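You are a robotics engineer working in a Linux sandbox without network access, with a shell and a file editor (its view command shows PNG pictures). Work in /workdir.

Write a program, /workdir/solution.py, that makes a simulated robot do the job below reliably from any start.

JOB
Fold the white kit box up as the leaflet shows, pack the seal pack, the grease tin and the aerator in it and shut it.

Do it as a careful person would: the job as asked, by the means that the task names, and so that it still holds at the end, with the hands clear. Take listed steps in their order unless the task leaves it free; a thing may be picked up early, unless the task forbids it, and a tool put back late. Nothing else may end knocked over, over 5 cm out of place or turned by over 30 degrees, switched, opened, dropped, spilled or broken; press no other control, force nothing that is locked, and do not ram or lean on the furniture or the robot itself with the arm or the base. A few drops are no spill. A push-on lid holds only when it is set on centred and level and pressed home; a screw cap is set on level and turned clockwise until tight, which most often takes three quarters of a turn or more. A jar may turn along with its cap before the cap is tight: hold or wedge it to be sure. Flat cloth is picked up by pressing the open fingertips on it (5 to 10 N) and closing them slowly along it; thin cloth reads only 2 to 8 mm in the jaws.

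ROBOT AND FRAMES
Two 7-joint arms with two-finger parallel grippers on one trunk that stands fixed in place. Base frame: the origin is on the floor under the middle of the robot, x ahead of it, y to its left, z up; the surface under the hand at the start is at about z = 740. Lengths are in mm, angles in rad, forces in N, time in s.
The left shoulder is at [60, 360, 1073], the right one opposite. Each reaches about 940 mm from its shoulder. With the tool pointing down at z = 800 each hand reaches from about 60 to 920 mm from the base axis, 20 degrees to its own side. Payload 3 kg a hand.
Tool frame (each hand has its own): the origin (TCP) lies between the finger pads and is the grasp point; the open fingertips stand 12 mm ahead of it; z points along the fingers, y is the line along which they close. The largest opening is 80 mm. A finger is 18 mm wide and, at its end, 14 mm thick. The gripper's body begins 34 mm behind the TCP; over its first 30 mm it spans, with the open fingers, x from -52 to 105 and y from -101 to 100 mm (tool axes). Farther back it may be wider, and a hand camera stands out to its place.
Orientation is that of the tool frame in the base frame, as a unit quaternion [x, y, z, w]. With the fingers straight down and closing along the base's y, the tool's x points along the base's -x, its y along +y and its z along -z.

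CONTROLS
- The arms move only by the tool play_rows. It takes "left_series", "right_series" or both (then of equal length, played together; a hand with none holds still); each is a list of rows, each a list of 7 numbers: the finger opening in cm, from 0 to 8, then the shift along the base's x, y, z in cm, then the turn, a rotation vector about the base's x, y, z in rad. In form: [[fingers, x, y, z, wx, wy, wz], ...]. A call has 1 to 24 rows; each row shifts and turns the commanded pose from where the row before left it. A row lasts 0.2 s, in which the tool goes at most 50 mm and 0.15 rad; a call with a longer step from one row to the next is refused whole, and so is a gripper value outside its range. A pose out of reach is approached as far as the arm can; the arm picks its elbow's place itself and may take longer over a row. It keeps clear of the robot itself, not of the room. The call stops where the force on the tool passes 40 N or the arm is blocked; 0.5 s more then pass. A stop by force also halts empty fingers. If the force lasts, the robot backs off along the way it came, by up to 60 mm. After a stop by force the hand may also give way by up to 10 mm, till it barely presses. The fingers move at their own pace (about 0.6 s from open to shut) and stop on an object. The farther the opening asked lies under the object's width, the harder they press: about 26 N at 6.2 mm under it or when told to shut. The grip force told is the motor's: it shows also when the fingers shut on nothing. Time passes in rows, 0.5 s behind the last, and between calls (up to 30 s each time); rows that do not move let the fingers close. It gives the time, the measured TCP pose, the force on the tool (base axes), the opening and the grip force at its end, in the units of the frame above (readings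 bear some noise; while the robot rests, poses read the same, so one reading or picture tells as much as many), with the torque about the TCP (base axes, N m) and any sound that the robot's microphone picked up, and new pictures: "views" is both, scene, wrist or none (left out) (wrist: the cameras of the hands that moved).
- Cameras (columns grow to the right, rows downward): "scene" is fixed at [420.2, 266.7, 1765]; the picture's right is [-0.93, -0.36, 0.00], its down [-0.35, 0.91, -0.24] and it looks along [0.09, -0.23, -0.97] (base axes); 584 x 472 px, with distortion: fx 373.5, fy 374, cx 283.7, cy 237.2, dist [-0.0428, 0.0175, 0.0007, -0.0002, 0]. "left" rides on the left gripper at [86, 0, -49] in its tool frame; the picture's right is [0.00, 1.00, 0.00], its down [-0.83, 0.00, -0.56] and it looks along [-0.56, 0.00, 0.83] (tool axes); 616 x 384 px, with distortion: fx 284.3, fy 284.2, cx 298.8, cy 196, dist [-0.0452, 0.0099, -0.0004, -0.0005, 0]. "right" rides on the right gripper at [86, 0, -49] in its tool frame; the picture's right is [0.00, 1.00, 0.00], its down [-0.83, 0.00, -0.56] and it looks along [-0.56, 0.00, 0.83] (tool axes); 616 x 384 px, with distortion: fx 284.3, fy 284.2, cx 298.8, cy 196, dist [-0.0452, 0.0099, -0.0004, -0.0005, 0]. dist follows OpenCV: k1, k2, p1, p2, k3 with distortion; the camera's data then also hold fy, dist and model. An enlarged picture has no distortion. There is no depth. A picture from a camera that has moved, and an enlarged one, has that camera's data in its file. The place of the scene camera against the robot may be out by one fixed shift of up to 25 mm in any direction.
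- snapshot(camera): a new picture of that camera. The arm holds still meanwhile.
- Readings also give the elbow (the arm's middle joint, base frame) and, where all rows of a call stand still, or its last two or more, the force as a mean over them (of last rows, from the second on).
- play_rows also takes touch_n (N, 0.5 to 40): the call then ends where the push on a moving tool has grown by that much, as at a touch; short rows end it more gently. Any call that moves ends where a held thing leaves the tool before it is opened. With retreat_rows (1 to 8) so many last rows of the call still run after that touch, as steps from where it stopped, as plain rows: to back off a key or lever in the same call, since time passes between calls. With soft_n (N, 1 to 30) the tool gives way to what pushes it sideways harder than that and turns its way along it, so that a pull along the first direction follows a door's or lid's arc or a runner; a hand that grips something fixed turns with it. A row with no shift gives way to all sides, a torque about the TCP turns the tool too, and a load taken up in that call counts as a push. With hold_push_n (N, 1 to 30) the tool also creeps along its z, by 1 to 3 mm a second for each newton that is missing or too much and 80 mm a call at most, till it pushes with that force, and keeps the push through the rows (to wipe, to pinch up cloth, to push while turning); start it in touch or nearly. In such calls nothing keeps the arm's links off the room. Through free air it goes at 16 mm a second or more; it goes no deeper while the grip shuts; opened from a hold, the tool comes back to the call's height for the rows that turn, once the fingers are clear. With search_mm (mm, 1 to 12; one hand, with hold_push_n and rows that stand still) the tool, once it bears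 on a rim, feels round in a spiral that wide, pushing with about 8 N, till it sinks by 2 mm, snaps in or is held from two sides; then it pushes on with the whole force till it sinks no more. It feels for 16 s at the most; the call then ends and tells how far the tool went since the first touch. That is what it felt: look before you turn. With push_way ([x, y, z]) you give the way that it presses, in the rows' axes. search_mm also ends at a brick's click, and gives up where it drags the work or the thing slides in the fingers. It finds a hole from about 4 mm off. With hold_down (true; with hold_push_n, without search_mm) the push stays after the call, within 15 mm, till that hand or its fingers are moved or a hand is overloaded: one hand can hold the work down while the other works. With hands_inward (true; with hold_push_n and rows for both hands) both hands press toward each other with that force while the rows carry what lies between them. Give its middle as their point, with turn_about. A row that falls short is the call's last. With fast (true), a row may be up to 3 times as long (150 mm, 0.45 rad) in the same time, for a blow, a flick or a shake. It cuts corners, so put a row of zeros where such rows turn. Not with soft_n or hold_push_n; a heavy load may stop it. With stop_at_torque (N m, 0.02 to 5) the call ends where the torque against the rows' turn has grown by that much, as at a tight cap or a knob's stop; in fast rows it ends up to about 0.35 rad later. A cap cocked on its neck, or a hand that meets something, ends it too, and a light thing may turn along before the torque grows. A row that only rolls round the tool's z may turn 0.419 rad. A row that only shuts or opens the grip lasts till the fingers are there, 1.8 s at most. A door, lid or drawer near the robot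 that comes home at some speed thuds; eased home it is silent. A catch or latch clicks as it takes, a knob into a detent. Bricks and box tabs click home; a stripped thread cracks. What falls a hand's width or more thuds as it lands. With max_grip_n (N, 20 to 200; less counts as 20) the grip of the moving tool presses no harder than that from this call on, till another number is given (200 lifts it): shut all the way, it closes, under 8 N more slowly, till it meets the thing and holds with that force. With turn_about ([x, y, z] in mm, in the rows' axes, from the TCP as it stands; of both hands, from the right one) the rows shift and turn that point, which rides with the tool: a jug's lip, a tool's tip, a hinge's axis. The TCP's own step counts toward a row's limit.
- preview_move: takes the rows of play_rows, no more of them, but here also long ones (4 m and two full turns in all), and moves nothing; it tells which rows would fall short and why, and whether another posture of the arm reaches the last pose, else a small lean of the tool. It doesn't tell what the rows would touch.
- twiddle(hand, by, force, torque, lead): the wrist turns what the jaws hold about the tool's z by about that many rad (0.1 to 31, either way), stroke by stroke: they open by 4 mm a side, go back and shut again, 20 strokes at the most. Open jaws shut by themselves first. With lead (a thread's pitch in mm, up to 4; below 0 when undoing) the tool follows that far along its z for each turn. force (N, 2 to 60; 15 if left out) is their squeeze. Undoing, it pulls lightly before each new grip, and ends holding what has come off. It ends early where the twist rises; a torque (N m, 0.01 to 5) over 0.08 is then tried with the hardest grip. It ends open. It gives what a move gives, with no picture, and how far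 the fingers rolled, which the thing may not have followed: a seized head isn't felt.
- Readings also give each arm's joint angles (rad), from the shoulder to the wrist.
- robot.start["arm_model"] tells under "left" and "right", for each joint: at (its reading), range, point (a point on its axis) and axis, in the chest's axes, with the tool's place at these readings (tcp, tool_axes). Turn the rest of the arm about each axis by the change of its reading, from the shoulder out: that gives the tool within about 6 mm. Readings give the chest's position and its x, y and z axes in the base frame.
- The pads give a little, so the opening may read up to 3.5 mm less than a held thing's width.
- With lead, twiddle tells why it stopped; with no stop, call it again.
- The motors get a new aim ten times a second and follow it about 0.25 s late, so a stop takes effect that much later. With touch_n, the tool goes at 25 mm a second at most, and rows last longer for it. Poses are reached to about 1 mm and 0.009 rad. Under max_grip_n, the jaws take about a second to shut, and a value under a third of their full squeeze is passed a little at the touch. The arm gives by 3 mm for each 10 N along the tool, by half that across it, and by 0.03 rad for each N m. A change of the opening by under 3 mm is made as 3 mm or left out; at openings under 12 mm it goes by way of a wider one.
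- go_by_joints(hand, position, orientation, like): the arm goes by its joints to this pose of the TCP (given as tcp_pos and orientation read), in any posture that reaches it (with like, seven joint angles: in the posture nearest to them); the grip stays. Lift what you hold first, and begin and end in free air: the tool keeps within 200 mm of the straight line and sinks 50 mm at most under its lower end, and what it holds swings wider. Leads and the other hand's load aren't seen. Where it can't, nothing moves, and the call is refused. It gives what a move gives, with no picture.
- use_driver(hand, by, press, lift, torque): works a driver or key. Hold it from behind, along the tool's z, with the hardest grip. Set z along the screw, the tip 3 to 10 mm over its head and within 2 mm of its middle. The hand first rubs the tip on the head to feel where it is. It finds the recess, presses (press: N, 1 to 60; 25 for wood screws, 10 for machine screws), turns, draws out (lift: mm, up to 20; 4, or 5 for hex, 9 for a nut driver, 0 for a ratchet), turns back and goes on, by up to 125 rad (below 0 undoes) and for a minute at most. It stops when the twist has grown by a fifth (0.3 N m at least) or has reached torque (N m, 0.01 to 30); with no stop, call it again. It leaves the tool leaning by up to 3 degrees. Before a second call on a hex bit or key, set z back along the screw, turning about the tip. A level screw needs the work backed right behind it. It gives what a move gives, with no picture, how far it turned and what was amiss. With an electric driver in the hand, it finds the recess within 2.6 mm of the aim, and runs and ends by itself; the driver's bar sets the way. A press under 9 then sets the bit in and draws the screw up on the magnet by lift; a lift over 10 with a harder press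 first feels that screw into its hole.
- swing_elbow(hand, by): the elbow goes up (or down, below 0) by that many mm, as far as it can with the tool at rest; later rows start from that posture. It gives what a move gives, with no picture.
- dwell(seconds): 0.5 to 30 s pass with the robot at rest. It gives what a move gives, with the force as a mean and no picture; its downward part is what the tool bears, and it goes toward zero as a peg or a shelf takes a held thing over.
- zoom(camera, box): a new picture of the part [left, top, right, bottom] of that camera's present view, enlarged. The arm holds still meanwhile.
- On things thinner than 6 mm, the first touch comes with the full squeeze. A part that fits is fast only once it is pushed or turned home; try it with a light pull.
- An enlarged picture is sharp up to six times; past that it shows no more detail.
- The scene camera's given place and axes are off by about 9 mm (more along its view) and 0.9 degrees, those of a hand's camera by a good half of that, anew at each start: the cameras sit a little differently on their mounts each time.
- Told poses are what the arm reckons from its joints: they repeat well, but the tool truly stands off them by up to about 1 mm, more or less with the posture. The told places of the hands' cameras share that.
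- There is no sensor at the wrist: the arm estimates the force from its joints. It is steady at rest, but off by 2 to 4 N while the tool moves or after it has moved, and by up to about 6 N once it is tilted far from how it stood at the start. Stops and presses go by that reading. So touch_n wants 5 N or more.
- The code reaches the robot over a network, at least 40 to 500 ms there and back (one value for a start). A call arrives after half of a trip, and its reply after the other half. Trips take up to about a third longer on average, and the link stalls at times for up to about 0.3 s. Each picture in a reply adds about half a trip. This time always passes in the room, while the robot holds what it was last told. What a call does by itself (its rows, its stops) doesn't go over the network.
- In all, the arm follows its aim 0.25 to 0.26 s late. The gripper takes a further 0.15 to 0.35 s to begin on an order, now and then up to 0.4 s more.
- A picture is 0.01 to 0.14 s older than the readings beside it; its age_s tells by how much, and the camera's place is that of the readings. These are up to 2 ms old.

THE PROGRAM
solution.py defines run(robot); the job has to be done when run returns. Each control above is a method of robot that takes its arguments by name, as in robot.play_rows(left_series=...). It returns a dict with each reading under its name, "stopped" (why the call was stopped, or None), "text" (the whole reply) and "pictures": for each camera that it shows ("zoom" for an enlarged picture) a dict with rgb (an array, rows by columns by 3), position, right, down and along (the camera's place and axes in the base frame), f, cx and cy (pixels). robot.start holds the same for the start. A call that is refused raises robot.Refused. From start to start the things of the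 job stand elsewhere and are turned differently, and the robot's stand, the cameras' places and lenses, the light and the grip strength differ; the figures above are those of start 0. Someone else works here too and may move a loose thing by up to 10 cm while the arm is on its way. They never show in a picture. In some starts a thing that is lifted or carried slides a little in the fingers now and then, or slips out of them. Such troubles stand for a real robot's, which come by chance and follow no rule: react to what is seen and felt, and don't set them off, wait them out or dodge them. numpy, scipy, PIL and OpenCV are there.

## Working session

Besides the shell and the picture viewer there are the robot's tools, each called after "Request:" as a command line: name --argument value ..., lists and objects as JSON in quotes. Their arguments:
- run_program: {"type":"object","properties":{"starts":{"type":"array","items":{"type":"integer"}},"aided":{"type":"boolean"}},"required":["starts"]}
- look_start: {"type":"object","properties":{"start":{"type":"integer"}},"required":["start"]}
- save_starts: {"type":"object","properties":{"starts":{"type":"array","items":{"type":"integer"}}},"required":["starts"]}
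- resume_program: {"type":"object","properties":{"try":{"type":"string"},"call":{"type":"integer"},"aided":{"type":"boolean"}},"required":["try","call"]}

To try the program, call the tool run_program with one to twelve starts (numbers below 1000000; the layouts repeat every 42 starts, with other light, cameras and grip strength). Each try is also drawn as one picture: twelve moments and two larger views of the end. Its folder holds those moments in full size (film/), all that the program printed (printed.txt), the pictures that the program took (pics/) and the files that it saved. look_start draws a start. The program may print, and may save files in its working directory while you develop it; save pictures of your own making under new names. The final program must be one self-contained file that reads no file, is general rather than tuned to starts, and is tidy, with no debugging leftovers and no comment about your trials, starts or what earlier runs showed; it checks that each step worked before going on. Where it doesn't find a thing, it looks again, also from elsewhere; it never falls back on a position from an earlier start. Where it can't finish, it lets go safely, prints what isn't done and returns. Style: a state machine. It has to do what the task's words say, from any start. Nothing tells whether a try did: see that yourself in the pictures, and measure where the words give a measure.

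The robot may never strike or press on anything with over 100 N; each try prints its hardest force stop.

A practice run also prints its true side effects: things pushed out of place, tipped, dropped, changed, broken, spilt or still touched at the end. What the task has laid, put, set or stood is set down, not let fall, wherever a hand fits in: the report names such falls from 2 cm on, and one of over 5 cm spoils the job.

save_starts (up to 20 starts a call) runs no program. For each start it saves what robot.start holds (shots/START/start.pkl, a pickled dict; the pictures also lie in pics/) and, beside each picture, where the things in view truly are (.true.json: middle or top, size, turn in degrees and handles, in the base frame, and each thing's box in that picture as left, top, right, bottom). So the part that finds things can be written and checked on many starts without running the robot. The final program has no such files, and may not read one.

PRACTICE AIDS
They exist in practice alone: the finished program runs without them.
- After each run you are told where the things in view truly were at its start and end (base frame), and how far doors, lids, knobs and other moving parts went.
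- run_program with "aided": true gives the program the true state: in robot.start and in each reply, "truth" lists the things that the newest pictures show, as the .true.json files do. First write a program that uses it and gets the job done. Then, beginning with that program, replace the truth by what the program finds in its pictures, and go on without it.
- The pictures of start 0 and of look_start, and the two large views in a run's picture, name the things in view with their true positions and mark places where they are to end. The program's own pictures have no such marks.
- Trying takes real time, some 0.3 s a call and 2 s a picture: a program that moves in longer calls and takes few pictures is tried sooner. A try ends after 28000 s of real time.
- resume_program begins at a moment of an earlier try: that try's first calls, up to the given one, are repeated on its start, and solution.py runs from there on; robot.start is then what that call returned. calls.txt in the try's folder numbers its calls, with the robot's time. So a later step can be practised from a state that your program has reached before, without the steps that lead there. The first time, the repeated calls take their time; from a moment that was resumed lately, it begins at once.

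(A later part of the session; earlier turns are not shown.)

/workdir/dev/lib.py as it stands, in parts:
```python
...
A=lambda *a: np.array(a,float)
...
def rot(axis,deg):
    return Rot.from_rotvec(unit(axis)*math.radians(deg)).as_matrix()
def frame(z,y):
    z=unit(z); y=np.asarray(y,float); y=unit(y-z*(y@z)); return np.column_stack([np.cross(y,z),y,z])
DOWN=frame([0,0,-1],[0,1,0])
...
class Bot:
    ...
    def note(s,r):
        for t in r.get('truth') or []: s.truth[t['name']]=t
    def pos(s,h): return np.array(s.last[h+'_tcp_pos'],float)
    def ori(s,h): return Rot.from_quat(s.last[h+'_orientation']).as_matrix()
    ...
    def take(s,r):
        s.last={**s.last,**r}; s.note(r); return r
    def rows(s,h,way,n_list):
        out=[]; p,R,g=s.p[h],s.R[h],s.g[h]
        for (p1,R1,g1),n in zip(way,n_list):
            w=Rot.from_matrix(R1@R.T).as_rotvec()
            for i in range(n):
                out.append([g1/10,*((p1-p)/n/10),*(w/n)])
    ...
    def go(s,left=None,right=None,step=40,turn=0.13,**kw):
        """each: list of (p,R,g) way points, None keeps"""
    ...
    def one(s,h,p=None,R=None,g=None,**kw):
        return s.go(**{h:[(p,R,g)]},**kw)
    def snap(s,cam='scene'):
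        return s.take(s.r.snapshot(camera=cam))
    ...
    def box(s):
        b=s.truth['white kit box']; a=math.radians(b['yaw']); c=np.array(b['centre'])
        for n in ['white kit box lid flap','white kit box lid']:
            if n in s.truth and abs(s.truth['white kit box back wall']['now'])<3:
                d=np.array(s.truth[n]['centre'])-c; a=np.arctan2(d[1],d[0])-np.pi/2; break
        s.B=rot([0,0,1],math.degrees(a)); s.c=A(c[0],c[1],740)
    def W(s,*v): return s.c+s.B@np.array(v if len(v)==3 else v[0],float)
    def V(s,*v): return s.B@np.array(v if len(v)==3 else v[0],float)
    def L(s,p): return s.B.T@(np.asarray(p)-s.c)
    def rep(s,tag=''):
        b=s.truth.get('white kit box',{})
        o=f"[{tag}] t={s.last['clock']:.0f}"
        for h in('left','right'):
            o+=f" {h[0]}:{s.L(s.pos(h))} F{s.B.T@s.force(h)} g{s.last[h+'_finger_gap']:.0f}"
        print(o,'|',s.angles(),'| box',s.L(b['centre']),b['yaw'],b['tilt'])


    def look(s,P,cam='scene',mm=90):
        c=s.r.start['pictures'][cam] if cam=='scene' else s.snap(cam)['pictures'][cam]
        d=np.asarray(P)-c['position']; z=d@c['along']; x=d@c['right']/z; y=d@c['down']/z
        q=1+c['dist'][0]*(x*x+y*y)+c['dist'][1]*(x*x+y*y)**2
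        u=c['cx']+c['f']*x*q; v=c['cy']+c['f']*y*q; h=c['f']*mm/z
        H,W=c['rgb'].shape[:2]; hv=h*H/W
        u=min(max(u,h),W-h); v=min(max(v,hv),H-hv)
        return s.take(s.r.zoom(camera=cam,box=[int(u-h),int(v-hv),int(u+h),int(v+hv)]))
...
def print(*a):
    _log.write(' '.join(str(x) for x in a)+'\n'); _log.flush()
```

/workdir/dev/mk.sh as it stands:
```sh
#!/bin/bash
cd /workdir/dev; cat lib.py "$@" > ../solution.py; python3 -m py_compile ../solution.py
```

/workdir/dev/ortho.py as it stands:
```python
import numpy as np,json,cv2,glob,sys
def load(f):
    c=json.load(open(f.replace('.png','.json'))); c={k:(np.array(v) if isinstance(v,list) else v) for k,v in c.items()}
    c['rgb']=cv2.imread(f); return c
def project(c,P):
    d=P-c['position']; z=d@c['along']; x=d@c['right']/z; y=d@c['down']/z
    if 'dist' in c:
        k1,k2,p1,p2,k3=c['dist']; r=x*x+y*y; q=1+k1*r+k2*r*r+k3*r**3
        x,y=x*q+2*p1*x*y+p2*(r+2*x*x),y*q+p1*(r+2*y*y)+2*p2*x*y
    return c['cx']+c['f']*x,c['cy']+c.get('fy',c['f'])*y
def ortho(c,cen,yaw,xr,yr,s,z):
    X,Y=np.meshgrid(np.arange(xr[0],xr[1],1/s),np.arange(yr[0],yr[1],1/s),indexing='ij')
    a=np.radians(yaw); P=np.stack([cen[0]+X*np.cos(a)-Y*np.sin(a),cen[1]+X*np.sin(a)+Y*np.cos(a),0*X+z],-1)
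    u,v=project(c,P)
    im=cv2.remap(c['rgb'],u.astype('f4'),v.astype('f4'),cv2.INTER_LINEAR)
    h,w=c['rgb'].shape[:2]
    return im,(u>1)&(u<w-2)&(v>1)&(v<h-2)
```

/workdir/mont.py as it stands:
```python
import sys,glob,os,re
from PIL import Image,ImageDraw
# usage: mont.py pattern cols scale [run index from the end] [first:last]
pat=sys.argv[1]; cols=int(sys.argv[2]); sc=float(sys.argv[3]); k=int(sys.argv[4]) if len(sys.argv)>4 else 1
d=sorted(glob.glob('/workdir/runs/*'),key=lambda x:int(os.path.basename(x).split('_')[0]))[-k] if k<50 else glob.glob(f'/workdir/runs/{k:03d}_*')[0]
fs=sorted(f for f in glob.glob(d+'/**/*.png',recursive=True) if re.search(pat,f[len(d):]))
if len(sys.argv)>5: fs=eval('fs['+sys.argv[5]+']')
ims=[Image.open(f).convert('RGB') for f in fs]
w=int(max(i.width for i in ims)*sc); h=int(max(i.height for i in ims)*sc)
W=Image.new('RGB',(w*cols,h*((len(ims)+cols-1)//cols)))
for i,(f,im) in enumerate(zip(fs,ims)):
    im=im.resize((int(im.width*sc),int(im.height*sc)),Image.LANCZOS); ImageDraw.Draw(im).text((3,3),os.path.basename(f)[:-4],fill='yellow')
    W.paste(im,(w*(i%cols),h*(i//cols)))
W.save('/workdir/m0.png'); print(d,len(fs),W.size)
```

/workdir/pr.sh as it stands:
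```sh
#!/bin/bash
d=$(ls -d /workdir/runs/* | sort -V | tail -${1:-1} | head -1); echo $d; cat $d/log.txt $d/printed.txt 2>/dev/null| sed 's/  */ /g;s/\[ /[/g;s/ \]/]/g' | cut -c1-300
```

View /workdir/m0.png

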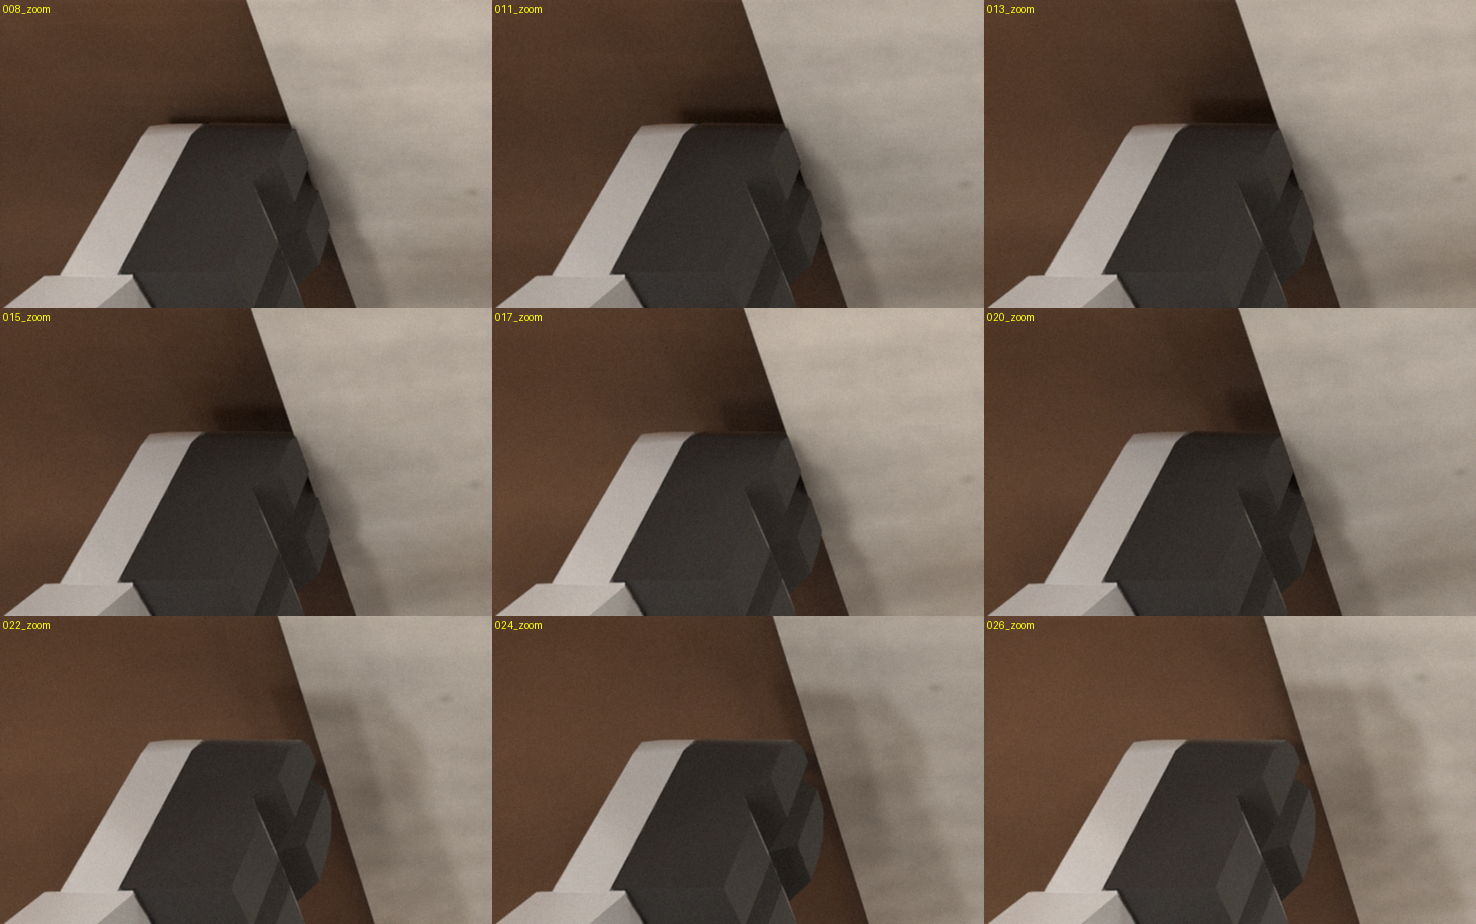

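```bash
cd /workdir/dev; cat > lay.py <<'E'
from ortho import *
tiles=[]
for s in map(int,sys.argv[1:]):
    c=load(f'/workdir/shots/{s}/pics/000_scene.png')
    im,m=ortho(c,(0,0),0,(250,1200),(-850,850),0.33,740)
    for cam in('left','right'):
        i2,m2=ortho(load(f'/workdir/shots/{s}/pics/000_{cam}.png'),(0,0),0,(250,1200),(-850,850),0.33,740)
        im[m2&~m]=i2[m2&~m]
    im=np.ascontiguousarray(im[::-1,::-1])
    for x in range(300,1200,100):
        r=int((1200-x)*.33); cv2.line(im,(0,r),(8,r),(0,255,255)); cv2.putText(im,str(x),(8,r+3),0,0.3,(0,255,255))
    for y in range(-800,850,200):
        r=int((850-y)*.33); cv2.line(im,(r,0),(r,8),(0,255,255)); cv2.putText(im,str(y),(r-10,18),0,0.3,(0,255,255))
    cv2.putText(im,str(s),(520,300),0,0.7,(0,255,255),2)
    tiles.append(im)
cv2.imwrite('/workdir/m0.png',np.vstack([np.hstack(tiles[i:i+3]) for i in range(0,len(tiles),3)]))
E
python3 lay.py 0 1 2 4 5 6 9 10 14 19 22 28
```

```text
(no output)
```

View /workdir/m0.png

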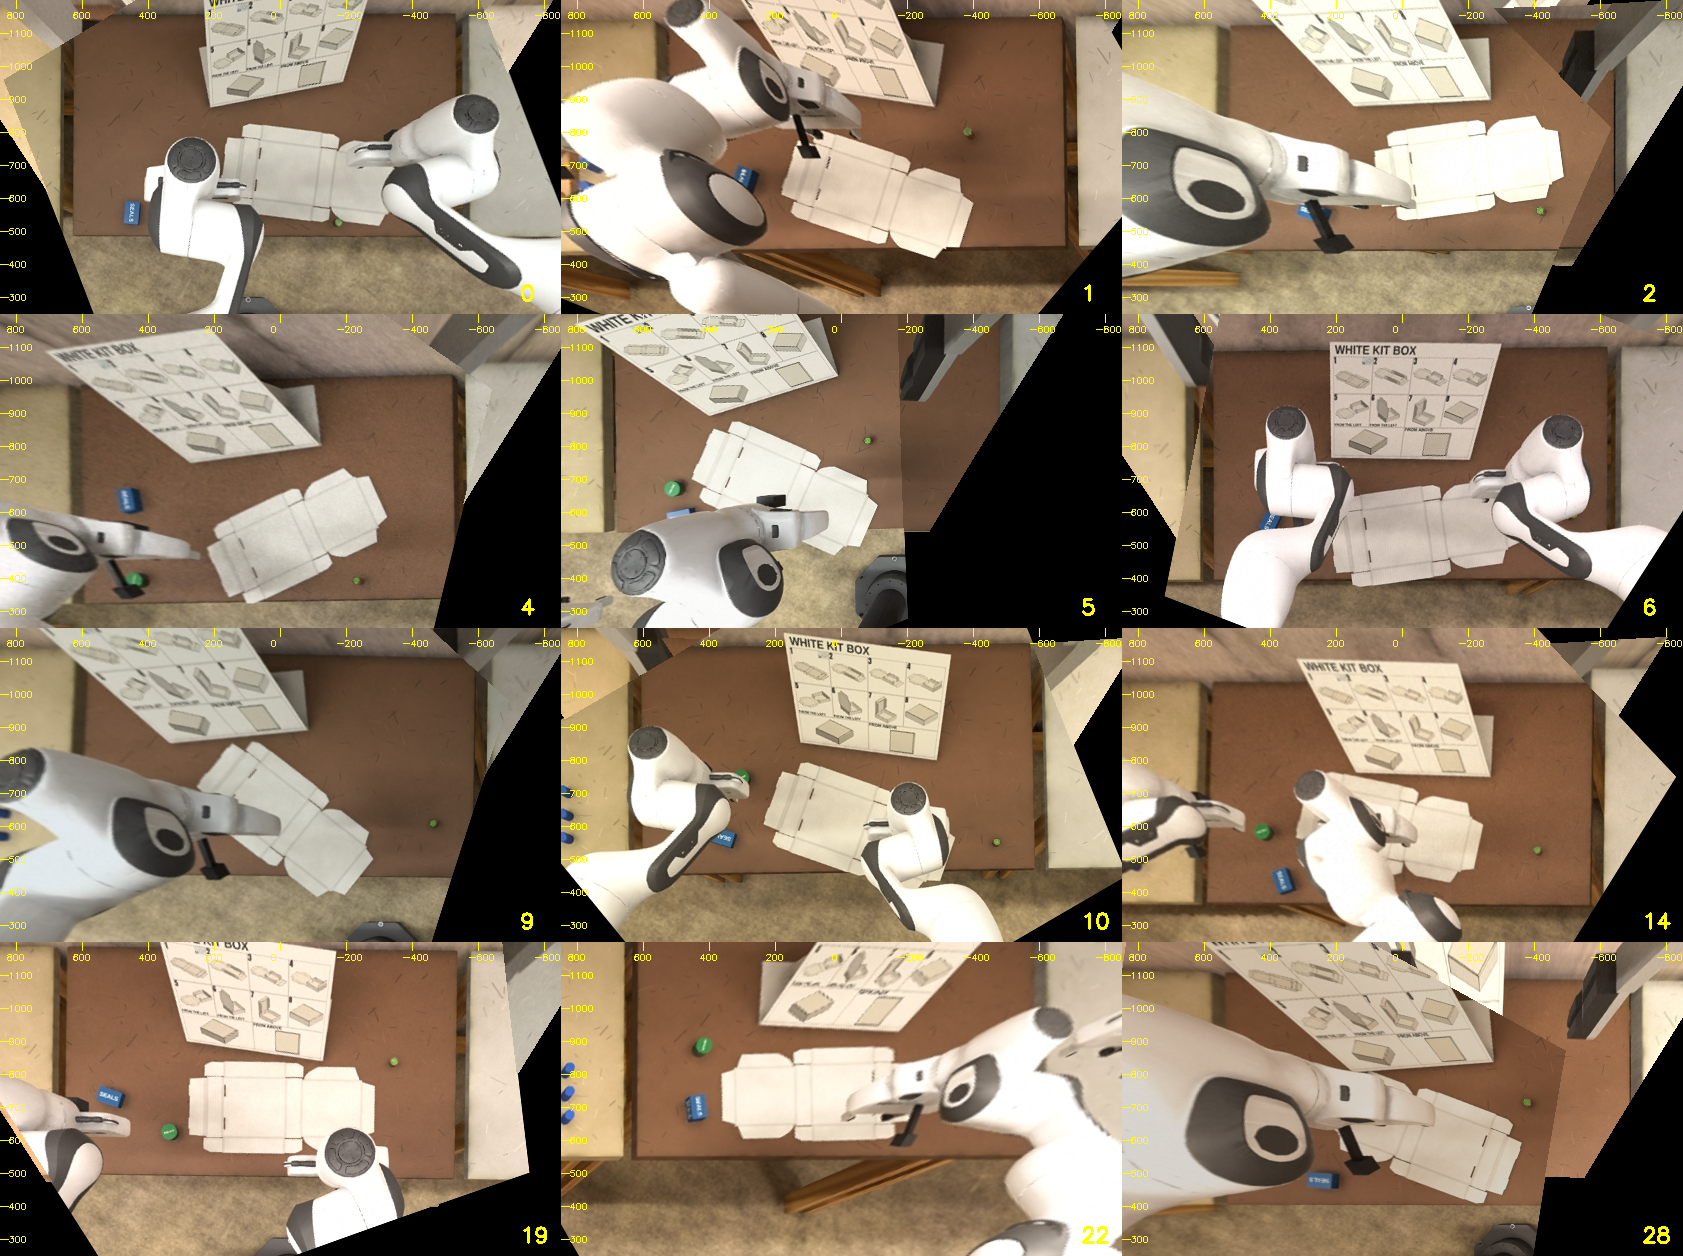

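```bash
cd /workdir/dev; cat > e5.py <<'E'
def run(robot):
    b=Bot(robot); b.box()
    b.go(left=(A(300,620,900),DOWN,80),right=(A(480,50,1080),DOWN,80))
    for R in(DOWN,rot([0,0,1],-90)@DOWN,rot([0,0,1],80)@DOWN):
        b.one('right',R=R); b.look(b.pos('right')+A(0,0,110),'scene',190); print(b.pos('right'),b.ori('right'))
    b.go(left=(A(450,300,950),DOWN,80),right=(A(500,-100,950),DOWN,80))
    RR=frame(b.V(-0.0,-0.25,-1),b.V(-1,0,0)); 
    if (RR[:,0]@b.V(0,1,0))<0: RR=frame(RR[:,2],-RR[:,1])
    RL=frame(b.V(-0.06,0,-1),b.V(1,0,0))
    if (RL[:,0]@b.V(0,1,0))>0: RL=frame(RL[:,2],-RL[:,1])
    sg=np.sign(RL[:,1]@b.V(1,0,0))
    off=RL@A(0,40*sg,12)   # outer pad's lower edge
    Y=-40
    b.go(left=(b.W(150,Y,80)-off,RL,80),right=(b.W(-20,60,80),RR,80))
    b.one('right',b.W(-20,60,25))
    b.one('right',b.W(-20,60,3),step=4); b.rep('hold')
    ang=lambda: b.truth['white kit box right side']['now']
    def arc(a,r): return b.W(91.5+r*math.cos(math.radians(a)),Y,r*math.sin(math.radians(a)))-off
    d=19
    b.go(left=[(b.W(146,Y,20)-off,),(b.W(146,Y,6)-off,)])
    b.one('left',b.W(146,Y,0)-off); b.rep('down')
    b.one('left',b.W(140-d,Y,0)-off,step=5); b.rep(f'push {d}')
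    for a in(10,20,30,40,50,60):
        b.go(left=[(arc(q,48.4)-b.V(d*min(1,(70-q)/50),0,0),) for q in(a-5,a)]); b.rep(f'lift {a} {b.L(b.pos("left")+b.ori("left")@A(0,40*sg,12))}')
    b.one('left',arc(60,65)); b.rep('rel')
    b.take(robot.dwell(seconds=3)); b.rep('3s')
    if ang()<12: return
    b.go(left=[(b.W(148,Y,50)-off,),(b.W(148,Y,4)-off,)],step=10)
    for x,z in((130,5),(120,15),(105,25),(85,25)):
        b.one('left',b.W(x,Y,z)-off); b.rep(f'x{x} z{z}')
    b.one('left',b.W(135,Y,15)-off); b.rep('rel')
    b.take(robot.dwell(seconds=5)); b.rep('5s')
    for x,z in((70,25),(60,20),(55,12),(50,8)):
        b.go(left=[(b.W(100,Y,25)-off,),(b.W(x,Y,z)-off,)],step=10); b.rep(f'x{x} z{z}')
        b.go(left=[(b.W(95,Y,25)-off,),(b.W(130,Y,20)-off,)],step=10); b.rep('rel')
        b.take(robot.dwell(seconds=5)); b.rep('5s')
    b.take(robot.dwell(seconds=30)); b.snap(); b.rep('35s')
E
./mk.sh e5.py
```

```text
(no output)
```

Request:
run_program --starts '[16]' --aided true

```text
start 16: the program ran to its end; ended at 44 s after 22 calls; force stops 0; side effects: kit box is still touched; picture: runs/013_start16/film.png
truly, at the start (base frame, mm): white kit box middle [595.0, 16.0, 741.0], turned 179.0 degrees; seal pack middle [482.0, 419.0, 750.0], turned -103.0 degrees; white kit box inside top [595.0, 14.0, 743.0], turned 179.0 degrees; grease tin middle [461.0, 301.0, 750.0], turned -56.0 degrees; aerator middle [447.0, -335.0, 749.0], turned -102.0 degrees; white kit box back wall middle [592.0, -105.0, 741.0], turned to -0.0 degrees (shut 90.0, open 0.0); white kit box right back ear middle [477.0, -102.0, 741.0], turned to 0.0 degrees (shut 90.0, open 0.0); white kit box right side middle [480.0, 18.0, 741.0], turned to 0.0 degrees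 (shut 90.0, open 0.0); white kit box lid middle [590.0, -221.0, 741.0], turned to 0.0 degrees (shut 90.0, open 0.0); white kit box left back ear middle [708.0, -107.0, 741.0], turned to 0.0 degrees (shut 90.0, open 0.0); white kit box right lid wing middle [484.0, -221.0, 741.0], turned to 0.0 degrees (shut 90.0, open 0.0); white kit box left side middle [711.0, 13.0, 741.0], turned to 0.0 degrees (shut 90.0, open 0.0); white kit box left lid wing middle [695.0, -226.0, 741.0], turned to 0.0 degrees (shut 90.0, open 0.0); white kit box front wall middle [598.0, 136.0, 741.0], turned to -0.0 degrees (shut 90.0, open 0.0); white kit box right front ear middle [483.0, 141.0, 741.0], turned to -0.0 degrees (shut 90.0, open 0.0); white kit box lid flap middle [587.0, -332.0, 741.0], turned to 0.0 degrees (shut 90.0, open 0.0)
truly, at the end (base frame, mm): white kit box middle [597.0, 16.0, 741.0], turned 179.0 degrees; seal pack middle [482.0, 419.0, 750.0], turned -103.0 degrees; white kit box inside top [597.0, 14.0, 743.0], turned 179.0 degrees; grease tin middle [461.0, 301.0, 750.0], turned -56.0 degrees; white kit box back wall middle [594.0, -105.0, 741.0], turned to 0.0 degrees (shut 90.0, open 0.0); white kit box right side middle [481.0, 19.0, 742.0], turned to 0.0 degrees (shut 90.0, open 0.0); white kit box right front ear middle [484.0, 141.0, 742.0], turned to -0.0 degrees (shut 90.0, open 0.0); white kit box left side middle [713.0, 13.0, 742.0], turned to 0.0 degrees (shut 90.0, open 0.0); white kit box left back ear middle [710.0, -107.0, 742.0], turned to 0.0 degrees (shut 90.0, open 0.0); white kit box front wall middle [600.0, 137.0, 742.0], turned to -0.0 degrees (shut 90.0, open 0.0); white kit box right back ear middle [479.0, -101.0, 742.0], turned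 to 0.0 degrees (shut 90.0, open 0.0); white kit box wall top middle [600.0, 164.0, 742.0], turned to -0.0 degrees (shut 90.0, open 0.0); white kit box inner wall middle [601.0, 191.0, 742.0], turned to -0.0 degrees (shut 90.0, open 0.0); white kit box lid middle [592.0, -220.0, 741.0], turned to -0.0 degrees (shut 90.0, open 0.0); white kit box left lid wing middle [697.0, -226.0, 742.0], turned to 0.0 degrees (shut 90.0, open 0.0); white kit box left front ear middle [715.0, 136.0, 742.0], turned to 0.0 degrees (shut 90.0, open 0.0)
truly, parts that move: white kit box back wall turns from 90 (shut) to 0 (open) degrees: -0 at the start, -0 to -0 on the way, 0 at the end; white kit box right back ear turns from 90 (shut) to 0 (open) degrees: 0 at the start, 0 to 0 on the way, 0 at the end; white kit box right side turns from 90 (shut) to 0 (open) degrees: 0 at the start, 0 to 0 on the way, 0 at the end; white kit box lid turns from 90 (shut) to 0 (open) degrees: 0 at the start, 0 to 0 on the way, -0 at the end; white kit box left back ear turns from 90 (shut) to 0 (open) degrees: 0 at the start, 0 to 0 on the way, 0 at the end; white kit box right lid wing turns from 90 (shut) to 0 (open) degrees: 0 at the start, 0 to 0 on the way, 0 at the end; white kit box left side turns from 90 (shut) to 0 (open) degrees: 0 at the start, 0 to 0 on the way, 0 at the end; white kit box left lid wing turns from 90 (shut) to 0 (open) degrees: 0 at the start, 0 to 0 on the way, 0 at the end
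```

```bash
cd /workdir; ./pr.sh;  python3 mont.py 'pics/(.*zoom)' 3 1
```

```text
/workdir/runs/013_start16
[480.3 49.1 1080.6] [[-1. 0. 0.]
 [0. 1. 0.]
 [0. 0. -1.]]
[480.2 49.7 1079.8] [[0. 1. 0.]
 [1. 0. 0.]
 [0. 0. -1.]]
[480.2 49.4 1080.] [[-0.2 -1. -0.]
 [-1. 0.2 -0.]
 [0. -0. -1.]]
[hold] t=27 l:[113.9 -53.6 102.] F[-0.7 -0.7 -0.6] g80 r:[-20. 59.2 16.6] F[7.2 4.3 25.2] g80 | | box [-1. -0. 1.] 179.0 0
[down] t=30 l:[109. -54.4 22.] F[0.5 -0.6 1.5] g80 r:[-20.4 59. 16.6] F[6.1 2.4 25.4] g80 | | box [-1. -0. 1.] 179.0 0
[push 19] t=32 l:[104.3 -54.2 22.] F[1.5 -0.5 1.1] g80 r:[-20.5 59. 16.6] F[5.8 2.3 25.] g80 | | box [-1. -0. 1.] 179.0 0
[lift 10 [142.7 -50.8 16.1]] t=33 l:[103.6 -54.6 30.3] F[-0.1 -1.2 -0.7] g80 r:[-20.5 58.8 16.7] F[5.2 2.1 24.7] g80 | | box [-1. -0. 1.] 179.0 0
[lift 20 [142.8 -50.7 15.9]] t=34 l:[103.7 -54.5 30.1] F[-0.1 -1.2 -0.5] g80 r:[-20.6 58.8 16.7] F[5.2 2. 24.9] g80 | | box [-2. -0. 1.] 179.0 0
[lift 30 [142.8 -50.2 23.9]] t=36 l:[103.7 -54. 38.1] F[1.6 -2.1 -0.4] g80 r:[-20.7 58.8 16.7] F[4.9 2.1 24.7] g80 | | box [-2. -0. 1.] 179.0 0
[lift 40 [142.1 -50.3 27.2]] t=37 l:[103. -54.1 41.4] F[0.9 -0.6 0.] g80 r:[-20.8 58.8 16.8] F[3.2 1.9 24.] g80 | | box [-2. -0. 1.] 179.0 0
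[lift 50 [142.2 -50.4 27.1]] t=38 l:[103.1 -54.2 41.3] F[0.6 -0.8 -0.2] g80 r:[-20.8 58.7 16.8] F[3.2 2. 24.3] g80 | | box [-2. -0. 1.] 179.0 0
[lift 60 [142.2 -50.4 27.1]] t=39 l:[103.1 -54.2 41.3] F[0.8 -0.7 -0.1] g80 r:[-20.8 58.7 16.8] F[3.1 2. 24.3] g80 | | box [-2. -0. 1.] 179.0 0
[rel] t=40 l:[115.3 -54.8 55.5] F[0.8 -1. 0.2] g80 r:[-20.9 58.7 16.8] F[2.9 1.7 23.9] g80 | | box [-2. -0. 1.] 179.0 0
[3s] t=43 l:[115.1 -54.6 55.5] F[1.1 -1. 0.3] g80 r:[-21. 58.7 16.8] F[2.6 1.2 24.2] g80 | | box [-2. -0. 1.] 179.0 0
/workdir/runs/013_start16 3 (1752, 475)
```

View /workdir/m0.png

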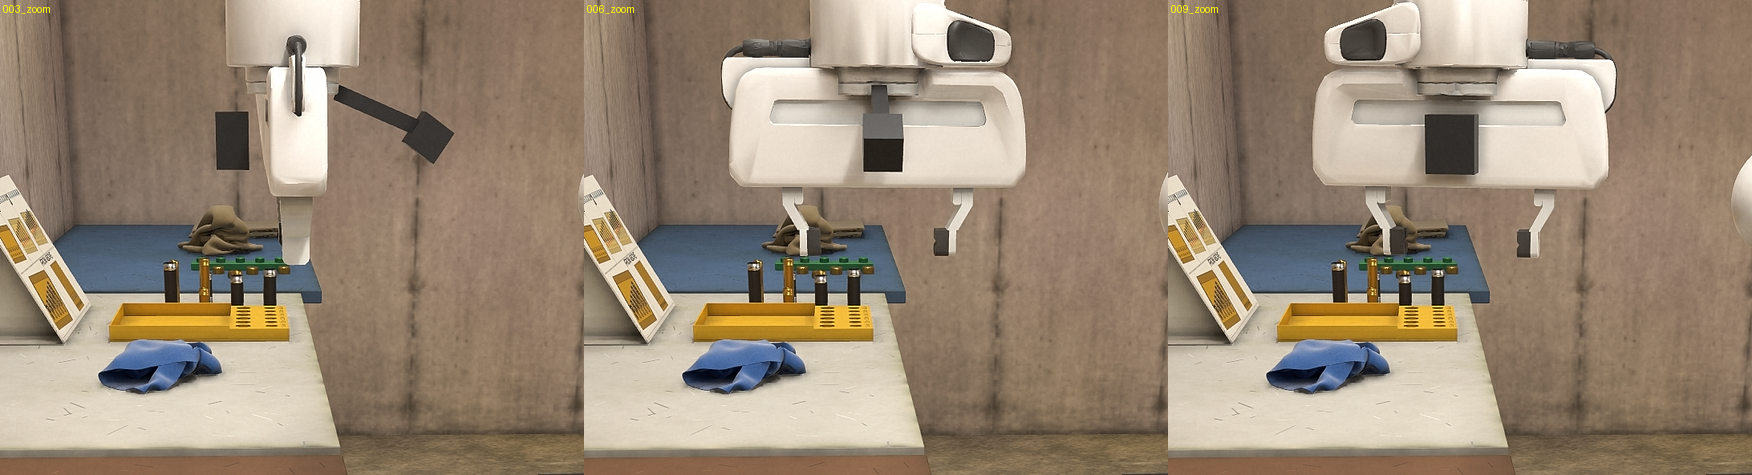

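```bash
cd /workdir/dev; python3 - <<'E'
s=open('lib.py').read()
s=s.replace('''        s.last={**s.last,**r}; s.note(r); return r''','''        s.last={**s.last,**r}; s.note(r)
        for l in r['text'].split('\\n'):
            k=l.split(':')[0]
            if k not in r and 'times;' not in l and not l.startswith('stopped'): print('   !',l[:250])
        return r''')
open('lib.py','w').write(s)
s=open('e5.py').read()
i=s.index("    b.go(left=(A(300,620"); j=s.index("    RR=frame")
s=s[:i]+s[j:]
s=s.replace("b.V(-0.0,-0.25,-1)","b.V(0,-0.35,-1)").replace("-20,60","-10,55")
open('e5.py','w').write(s)
E
./mk.sh e5.py
```

```text
(no output)
```

Request:
run_program --starts '[16]' --aided true

```text
start 16: the program ran to its end; ended at 23 s after 14 calls; force stops 0; side effects: kit box is still touched; picture: runs/014_start16/film.png
truly, at the start (base frame, mm): white kit box middle [595.0, 16.0, 741.0], turned 179.0 degrees; seal pack middle [482.0, 419.0, 750.0], turned -103.0 degrees; white kit box inside top [595.0, 14.0, 743.0], turned 179.0 degrees; grease tin middle [461.0, 301.0, 750.0], turned -56.0 degrees; aerator middle [447.0, -335.0, 749.0], turned -102.0 degrees; white kit box back wall middle [592.0, -105.0, 741.0], turned to -0.0 degrees (shut 90.0, open 0.0); white kit box right back ear middle [477.0, -102.0, 741.0], turned to 0.0 degrees (shut 90.0, open 0.0); white kit box right side middle [480.0, 18.0, 741.0], turned to 0.0 degrees (shut 90.0, open 0.0); white kit box lid middle [590.0, -221.0, 741.0], turned to 0.0 degrees (shut 90.0, open 0.0); white kit box left back ear middle [708.0, -107.0, 741.0], turned to 0.0 degrees (shut 90.0, open 0.0); white kit box right lid wing middle [484.0, -221.0, 741.0], turned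 to 0.0 degrees (shut 90.0, open 0.0); white kit box left side middle [711.0, 13.0, 741.0], turned to 0.0 degrees (shut 90.0, open 0.0); white kit box left lid wing middle [695.0, -226.0, 741.0], turned to 0.0 degrees (shut 90.0, open 0.0); white kit box front wall middle [598.0, 136.0, 741.0], turned to -0.0 degrees (shut 90.0, open 0.0); white kit box right front ear middle [483.0, 141.0, 741.0], turned to -0.0 degrees (shut 90.0, open 0.0); white kit box lid flap middle [587.0, -332.0, 741.0], turned to 0.0 degrees (shut 90.0, open 0.0)
truly, at the end (base frame, mm): white kit box middle [606.0, 14.0, 741.0], turned 176.0 degrees; seal pack middle [482.0, 419.0, 750.0], turned -103.0 degrees; white kit box inside top [605.0, 12.0, 743.0], turned 176.0 degrees; grease tin middle [461.0, 301.0, 750.0], turned -56.0 degrees; white kit box back wall middle [598.0, -107.0, 741.0], turned to 0.0 degrees (shut 90.0, open 0.0); white kit box right side middle [490.0, 21.0, 742.0], turned to 1.6 degrees (shut 90.0, open 0.0); white kit box right front ear middle [498.0, 143.0, 742.0], turned to 0.0 degrees (shut 90.0, open 0.0); white kit box left side middle [721.0, 6.0, 742.0], turned to 0.0 degrees (shut 90.0, open 0.0); white kit box left back ear middle [713.0, -114.0, 742.0], turned to 0.0 degrees (shut 90.0, open 0.0); white kit box right back ear middle [483.0, -99.0, 742.0], turned to 0.1 degrees (shut 90.0, open 0.0); white kit box front wall middle [613.0, 134.0, 742.0], turned to 0.0 degrees (shut 90.0, open 0.0); white kit box wall top middle [615.0, 161.0, 742.0], turned to -0.0 degrees (shut 90.0, open 0.0); white kit box inner wall middle [616.0, 188.0, 742.0], turned to -0.0 degrees (shut 90.0, open 0.0); white kit box lid middle [591.0, -222.0, 741.0], turned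 to -0.0 degrees (shut 90.0, open 0.0); white kit box left front ear middle [728.0, 129.0, 742.0], turned to 0.0 degrees (shut 90.0, open 0.0); white kit box left lid wing middle [696.0, -232.0, 742.0], turned to 0.0 degrees (shut 90.0, open 0.0)
truly, parts that move: white kit box back wall turns from 90 (shut) to 0 (open) degrees: -0 at the start, -0 to -0 on the way, 0 at the end; white kit box right back ear turns from 90 (shut) to 0 (open) degrees: 0 at the start, 0 to 0.1 on the way, 0.1 at the end; white kit box right side turns from 90 (shut) to 0 (open) degrees: 0 at the start, 0 to 15.1 on the way, 1.6 at the end; white kit box lid turns from 90 (shut) to 0 (open) degrees: 0 at the start, 0 to 0 on the way, -0 at the end; white kit box left back ear turns from 90 (shut) to 0 (open) degrees: 0 at the start, 0 to 0 on the way, 0 at the end; white kit box right lid wing turns from 90 (shut) to 0 (open) degrees: 0 at the start, 0 to 0 on the way, 0 at the end; white kit box left side turns from 90 (shut) to 0 (open) degrees: 0 at the start, 0 to 0 on the way, 0 at the end; white kit box left lid wing turns from 90 (shut) to 0 (open) degrees: 0 at the start, 0 to 0 on the way, 0 at the end
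```

```bash
cd /workdir; ./pr.sh
```

```text
/workdir/runs/014_start16
[hold] t=7 l:[111.4 -39.6 95.1] F[0.1 -0.3 -1.4] g80 r:[-10.3 54.5 17.2] F[9.1 5. 30.6] g80 | | box [-1. -0. 1.] 179.0 0
[down] t=9 l:[107.4 -39.6 15.8] F[1.2 -1.8 1.9] g80 r:[-10.6 54.4 17.2] F[7.6 4.4 29.8] g80 | | box [-1. -0. 1.] 179.0 0
[push 19] t=11 l:[89.3 -40.5 14.6] F[18.9 -5.1 6.6] g80 r:[-16.2 56.1 17.2] F[-5.4 3. 25.6] g80 | | box [-9. 1.8 1.] 177.0 0
[lift 10 [126.5 -41.7 6.4]] t=12 l:[87.1 -41.3 20.1] F[15.5 -4.4 -2.5] g80 r:[-17.1 56.2 17.1] F[-7.5 2.7 25.7] g80 | rs=6 | box [-10.1 2.8 1.] 177.0 0
[lift 20 [124.4 -42. 13.9]] t=13 l:[85. -41.6 27.6] F[14.7 -4.9 -3.2] g80 r:[-17.6 56.2 17.1] F[-8.7 2.2 25.2] g80 | rs=15 | box [-11.1 2.7 1.] 176.0 0
[lift 30 [118.8 -40.1 24.8]] t=14 l:[79.5 -40.2 39.] F[1.5 0.5 -0.3] g80 r:[-17.6 56.2 17.1] F[-8.1 2.3 25.6] g80 | rs=2 | box [-11.1 2.7 1.] 176.0 0
[lift 40 [117.4 -39.9 31.7]] t=15 l:[78.1 -40. 46.] F[0.7 -1.5 -1.3] g80 r:[-17.5 56.1 17.1] F[-7.7 2.4 25.9] g80 | rs=2 | box [-11.1 2.7 1.] 176.0 0
[lift 50 [114.8 -39.8 37.6]] t=17 l:[75.5 -39.9 51.9] F[-0.5 -1.3 1.] g80 r:[-17.4 56. 17.1] F[-7.1 2.4 26.6] g80 | rs=2 | box [-11.1 2.7 1.] 176.0 0
[lift 60 [111.6 -39.8 42.9]] t=18 l:[72.3 -39.8 57.2] F[-0.1 0.6 -0.6] g80 r:[-17.3 56. 17.1] F[-7.1 2.4 26.4] g80 | rs=2 | box [-11.1 2.7 1.] 176.0 0
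[rel] t=19 l:[84.9 -40. 71.1] F[-0.3 -3.1 0.5] g80 r:[-17.3 55.9 17.1] F[-7.1 2.4 26.3] g80 | rs=2 | box [-11.1 2.7 1.] 176.0 0
[3s] t=22 l:[85.1 -40. 71.3] F[-0.2 -2.8 0.] g80 r:[-17. 55.8 17.1] F[-6.5 2.1 26.3] g80 | rs=2 | box [-11. 1.7 1.] 176.0 0
```

```bash
cd /workdir/dev; cat > e6.py <<'E'
def run(robot):
    b=Bot(robot); b.box()
    RL=b.B@rot([0,0,1],180)@DOWN
    RR=rot([0,0,1],179)@RL
    RR=rot(b.V(0,1,0),-8)@RR
    off=RL@A(-9,0,12.5)   # inner lower edge
    Y=0
    b.go(right=[(A(560,-100,900),rot([0,0,1],90)@DOWN,80),(b.W(-55,0,80),RR,80)])
    b.go(left=(b.W(150,Y,40)-off,RL,40),right=(b.W(-55,0,25),))
    b.one('right',b.W(-55,0,6),step=4); b.rep('hold')
    ang=lambda: b.truth['white kit box right side']['now']
    def arc(a,r): return b.W(91.5+r*math.cos(math.radians(a)),Y,r*math.sin(math.radians(a)))-off
    d=11
    b.one('left',b.W(146,Y,-1.5)-off,step=8); b.rep('down')
    b.one('left',b.W(140-d,Y,-1)-off,step=5); b.rep(f'push {d}')
    for a in(10,20,30,40,50,60,70,80,90):
        b.go(left=[(arc(q,48.4-d),) for q in(a-5,a)]); b.rep(f'lift {a} {b.L(b.pos("left")+b.ori("left")@A(-9,0,12.5))}')
        if a>10 and ang()<4: return
    b.one('left',arc(80,65)); b.rep('rel')
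    b.take(robot.dwell(seconds=3)); b.rep('3s')
    if ang()<12: return
    b.go(left=[(b.W(148,Y,50)-off,),(b.W(148,Y,4)-off,)],step=10)
    for x,z in((120,15),(105,25),(88,25)):
        b.one('left',b.W(x,Y,z)-off); b.rep(f'x{x} z{z}')
    b.one('left',b.W(135,Y,15)-off); b.rep('rel')
    b.take(robot.dwell(seconds=5)); b.rep('5s')
    b.one('right',b.W(-55,0,25)); b.one('right',b.W(-110,0,25));  b.one('right',b.W(-80,0,25)); b.one('right',b.W(-80,0,10),step=4)
    for x,z in((75,25),(62,22),(55,15),(50,8)):
        b.go(left=[(b.W(100,Y,25)-off,),(b.W(x,Y,z)-off,)],step=10); b.rep(f'x{x} z{z}')
        b.go(left=[(b.W(95,Y,35)-off,),(b.W(130,Y,20)-off,)],step=10); b.rep('rel')
        b.take(robot.dwell(seconds=5)); b.rep('5s')
    b.take(robot.dwell(seconds=30)); b.snap(); b.rep('35s')
E
./mk.sh e6.py
```

```text
(no output)
```

Request:
run_program --starts '[16]' --aided true

```text
start 16: the program ran to its end; ended at 29 s after 17 calls; force stops 0; side effects: kit box is still touched; picture: runs/015_start16/film.png
truly, at the start (base frame, mm): white kit box middle [595.0, 16.0, 741.0], turned 179.0 degrees; seal pack middle [482.0, 419.0, 750.0], turned -103.0 degrees; white kit box inside top [595.0, 14.0, 743.0], turned 179.0 degrees; grease tin middle [461.0, 301.0, 750.0], turned -56.0 degrees; aerator middle [447.0, -335.0, 749.0], turned -102.0 degrees; white kit box back wall middle [592.0, -105.0, 741.0], turned to -0.0 degrees (shut 90.0, open 0.0); white kit box right back ear middle [477.0, -102.0, 741.0], turned to 0.0 degrees (shut 90.0, open 0.0); white kit box right side middle [480.0, 18.0, 741.0], turned to 0.0 degrees (shut 90.0, open 0.0); white kit box lid middle [590.0, -221.0, 741.0], turned to 0.0 degrees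 (shut 90.0, open 0.0); white kit box left back ear middle [708.0, -107.0, 741.0], turned to 0.0 degrees (shut 90.0, open 0.0); white kit box right lid wing middle [484.0, -221.0, 741.0], turned to 0.0 degrees (shut 90.0, open 0.0); white kit box left side middle [711.0, 13.0, 741.0], turned to 0.0 degrees (shut 90.0, open 0.0); white kit box left lid wing middle [695.0, -226.0, 741.0], turned to 0.0 degrees (shut 90.0, open 0.0); white kit box front wall middle [598.0, 136.0, 741.0], turned to -0.0 degrees (shut 90.0, open 0.0); white kit box right front ear middle [483.0, 141.0, 741.0], turned to -0.0 degrees (shut 90.0, open 0.0); white kit box lid flap middle [587.0, -332.0, 741.0], turned to 0.0 degrees (shut 90.0, open 0.0)
truly, at the end (base frame, mm): white kit box middle [599.0, 17.0, 741.0], turned 178.0 degrees; seal pack middle [482.0, 419.0, 750.0], turned -103.0 degrees; white kit box inside top [599.0, 15.0, 743.0], turned 178.0 degrees; grease tin middle [461.0, 301.0, 750.0], turned -56.0 degrees; white kit box right side middle [483.0, 20.0, 742.0], turned to 0.9 degrees (shut 90.0, open 0.0); white kit box left side middle [714.0, 14.0, 742.0], turned to 0.0 degrees (shut 90.0, open 0.0); white kit box front wall middle [602.0, 138.0, 742.0], turned to 0.0 degrees (shut 90.0, open 0.0); white kit box back wall middle [595.0, -104.0, 741.0], turned to 0.0 degrees (shut 90.0, open 0.0); white kit box right back ear middle [480.0, -100.0, 742.0], turned to 0.0 degrees (shut 90.0, open 0.0); white kit box left back ear middle [711.0, -106.0, 742.0], turned to 0.0 degrees (shut 90.0, open 0.0); white kit box right front ear middle [486.0, 142.0, 742.0], turned to 0.0 degrees (shut 90.0, open 0.0); white kit box left front ear middle [717.0, 136.0, 742.0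], turned to 0.0 degrees (shut 90.0, open 0.0); white kit box wall top middle [603.0, 165.0, 742.0], turned to -0.0 degrees (shut 90.0, open 0.0); white kit box inner wall middle [603.0, 192.0, 742.0], turned to -0.0 degrees (shut 90.0, open 0.0); leaflet middle [886.0, 29.0, 873.0], turned -103.0 degrees; white kit box lid middle [592.0, -219.0, 742.0], turned to -0.0 degrees (shut 90.0, open 0.0)
truly, parts that move: white kit box back wall turns from 90 (shut) to 0 (open) degrees: -0 at the start, -0 to -0 on the way, 0 at the end; white kit box right back ear turns from 90 (shut) to 0 (open) degrees: 0 at the start, 0 to 0 on the way, 0 at the end; white kit box right side turns from 90 (shut) to 0 (open) degrees: 0 at the start, 0 to 4.2 on the way, 0.9 at the end; white kit box lid turns from 90 (shut) to 0 (open) degrees: 0 at the start, 0 to 0 on the way, -0 at the end; white kit box left back ear turns from 90 (shut) to 0 (open) degrees: 0 at the start, 0 to 0 on the way, 0 at the end; white kit box right lid wing turns from 90 (shut) to 0 (open) degrees: 0 at the start, 0 to 0 on the way, 0 at the end; white kit box left side turns from 90 (shut) to 0 (open) degrees: 0 at the start, 0 to 0 on the way, 0 at the end; white kit box left lid wing turns from 90 (shut) to 0 (open) degrees: 0 at the start, 0 to 0 on the way, 0 at the end
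```

```bash
cd /workdir; ./pr.sh
```

```text
/workdir/runs/015_start16
[hold] t=11 l:[159.6 -0.4 52.7] F[0.8 0.9 1.4] g40 r:[-55.3 -1.2 16.2] F[5.6 4.1 18.8] g80 | | box [-1. -0. 1.] 179.0 0
[down] t=13 l:[155.2 -0.1 12.7] F[1.8 -1.8 2.2] g40 r:[-55.5 -1.3 16.2] F[4.7 3.6 18.] g80 | | box [-1. -0. 1.] 179.0 0
[push 11] t=15 l:[145.4 0.2 13.1] F[9.2 -1.1 3.9] g40 r:[-56.8 -1.6 16.2] F[-0. 1.2 16.] g80 | | box [-3. -0.1 1.] 179.0 0
[lift 10 [135.5 -0.7 4.8]] t=16 l:[144.5 -0.7 17.4] F[6.3 0.1 -2.8] g40 r:[-57.4 -1.8 16.1] F[-2. 0.2 15.1] g80 | rs=4 | box [-3. -1.1 1.] 178.0 0
[lift 20 [135.4 -0.8 4.8]] t=17 l:[144.4 -0.8 17.4] F[6.7 -0. -3.1] g40 r:[-57.4 -1.8 16.1] F[-1.8 0.2 15.7] g80 | rs=4 | box [-3. -1.1 1.] 178.0 0
[lift 30 [135.4 -0.8 4.9]] t=18 l:[144.4 -0.8 17.5] F[6.7 0.2 -3.1] g40 r:[-57.4 -1.8 16.1] F[-1.9 0.2 15.6] g80 | rs=4 | box [-3. -1.1 1.] 178.0 0
[lift 40 [135.3 -0.8 4.9]] t=19 l:[144.3 -0.8 17.5] F[6.4 0.1 -2.9] g40 r:[-57.5 -1.8 16.1] F[-2. 0.3 15.5] g80 | rs=4 | box [-3. -1.1 1.] 178.0 0
[lift 50 [135.3 -0.8 4.9]] t=20 l:[144.3 -0.8 17.5] F[6.4 -0.1 -3.1] g40 r:[-57.5 -1.8 16.1] F[-2.1 -0. 15.4] g80 | rs=4 | box [-3. -1.1 1.] 178.0 0
[lift 60 [135.3 -0.8 4.9]] t=21 l:[144.3 -0.8 17.5] F[6.5 0.1 -3.] g40 r:[-57.5 -1.8 16.1] F[-2.2 0. 15.6] g80 | rs=4 | box [-3. -1.1 1.] 178.0 0
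[lift 70 [135.3 -0.8 4.9]] t=22 l:[144.3 -0.8 17.5] F[6.2 0.1 -3.1] g40 r:[-57.6 -1.8 16.1] F[-2.3 0. 15.5] g80 | rs=4 | box [-4. -1.1 1.] 178.0 0
[lift 80 [135.2 -0.8 4.9]] t=23 l:[144.2 -0.8 17.5] F[6.3 0.1 -3.1] g40 r:[-57.6 -1.8 16.1] F[-2.2 -0.1 15.5] g80 | rs=4 | box [-4. -1.1 1.] 178.0 0
[lift 90 [135.2 -0.8 4.9]] t=24 l:[144.2 -0.8 17.5] F[6.1 0.1 -3.2] g40 r:[-57.6 -1.8 16.1] F[-2.4 -0.1 15.4] g80 | rs=4 | box [-4. -1.1 1.] 178.0 0
[rel] t=25 l:[153.3 -0.8 45.9] F[0.9 0.9 -0.9] g40 r:[-57.6 -1.8 16.1] F[-2. 0.4 16.1] g80 | rs=1 | box [-4. -1.1 1.] 178.0 0
[3s] t=29 l:[153. -1. 46.] F[1. 0.3 -0.9] g40 r:[-57.6 -1.8 16.1] F[-2.3 0.1 15.6] g80 | rs=1 | box [-4. -1.1 1.] 178.0 0
```

```bash
cd /workdir/dev; python3 - <<'E'
s=open('lib.py').read()
s=s.replace('''            if k not in r and 'times;' not in l and not l.startswith('stopped'): print('   !',l[:250])''','''            if k not in s.r.start and 'times;' not in l and not l.startswith('stopped') and 'joints allow' not in l: print('   !',l[:350])''')
open('lib.py','w').write(s)
E
cat > e7.py <<'E'
def run(robot):
    b=Bot(robot)
    print(robot.start['text'])
    r=robot.preview_move(left_series=[[4,0.3,0,0.5,0,0,0]]*5)
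    print(r['text']); print(r.keys())
    r=robot.play_rows(left_series=[[4,0.3,0,0.5,0,0,0]]*5,views='both')
    print(r['text'])
E
./mk.sh e7.py; cat ../runs/015_start16/calls.txt | head -12
```

```text
1 5.5 s play_rows
2 6.4 s play_rows
3 9.3 s play_rows
4 11.1 s play_rows
5 13.1 s play_rows
6 14.6 s play_rows
7 16.1 s play_rows
8 17.2 s play_rows
9 18.2 s play_rows
10 19.2 s play_rows
11 20.1 s play_rows
12 21.0 s play_rows
```

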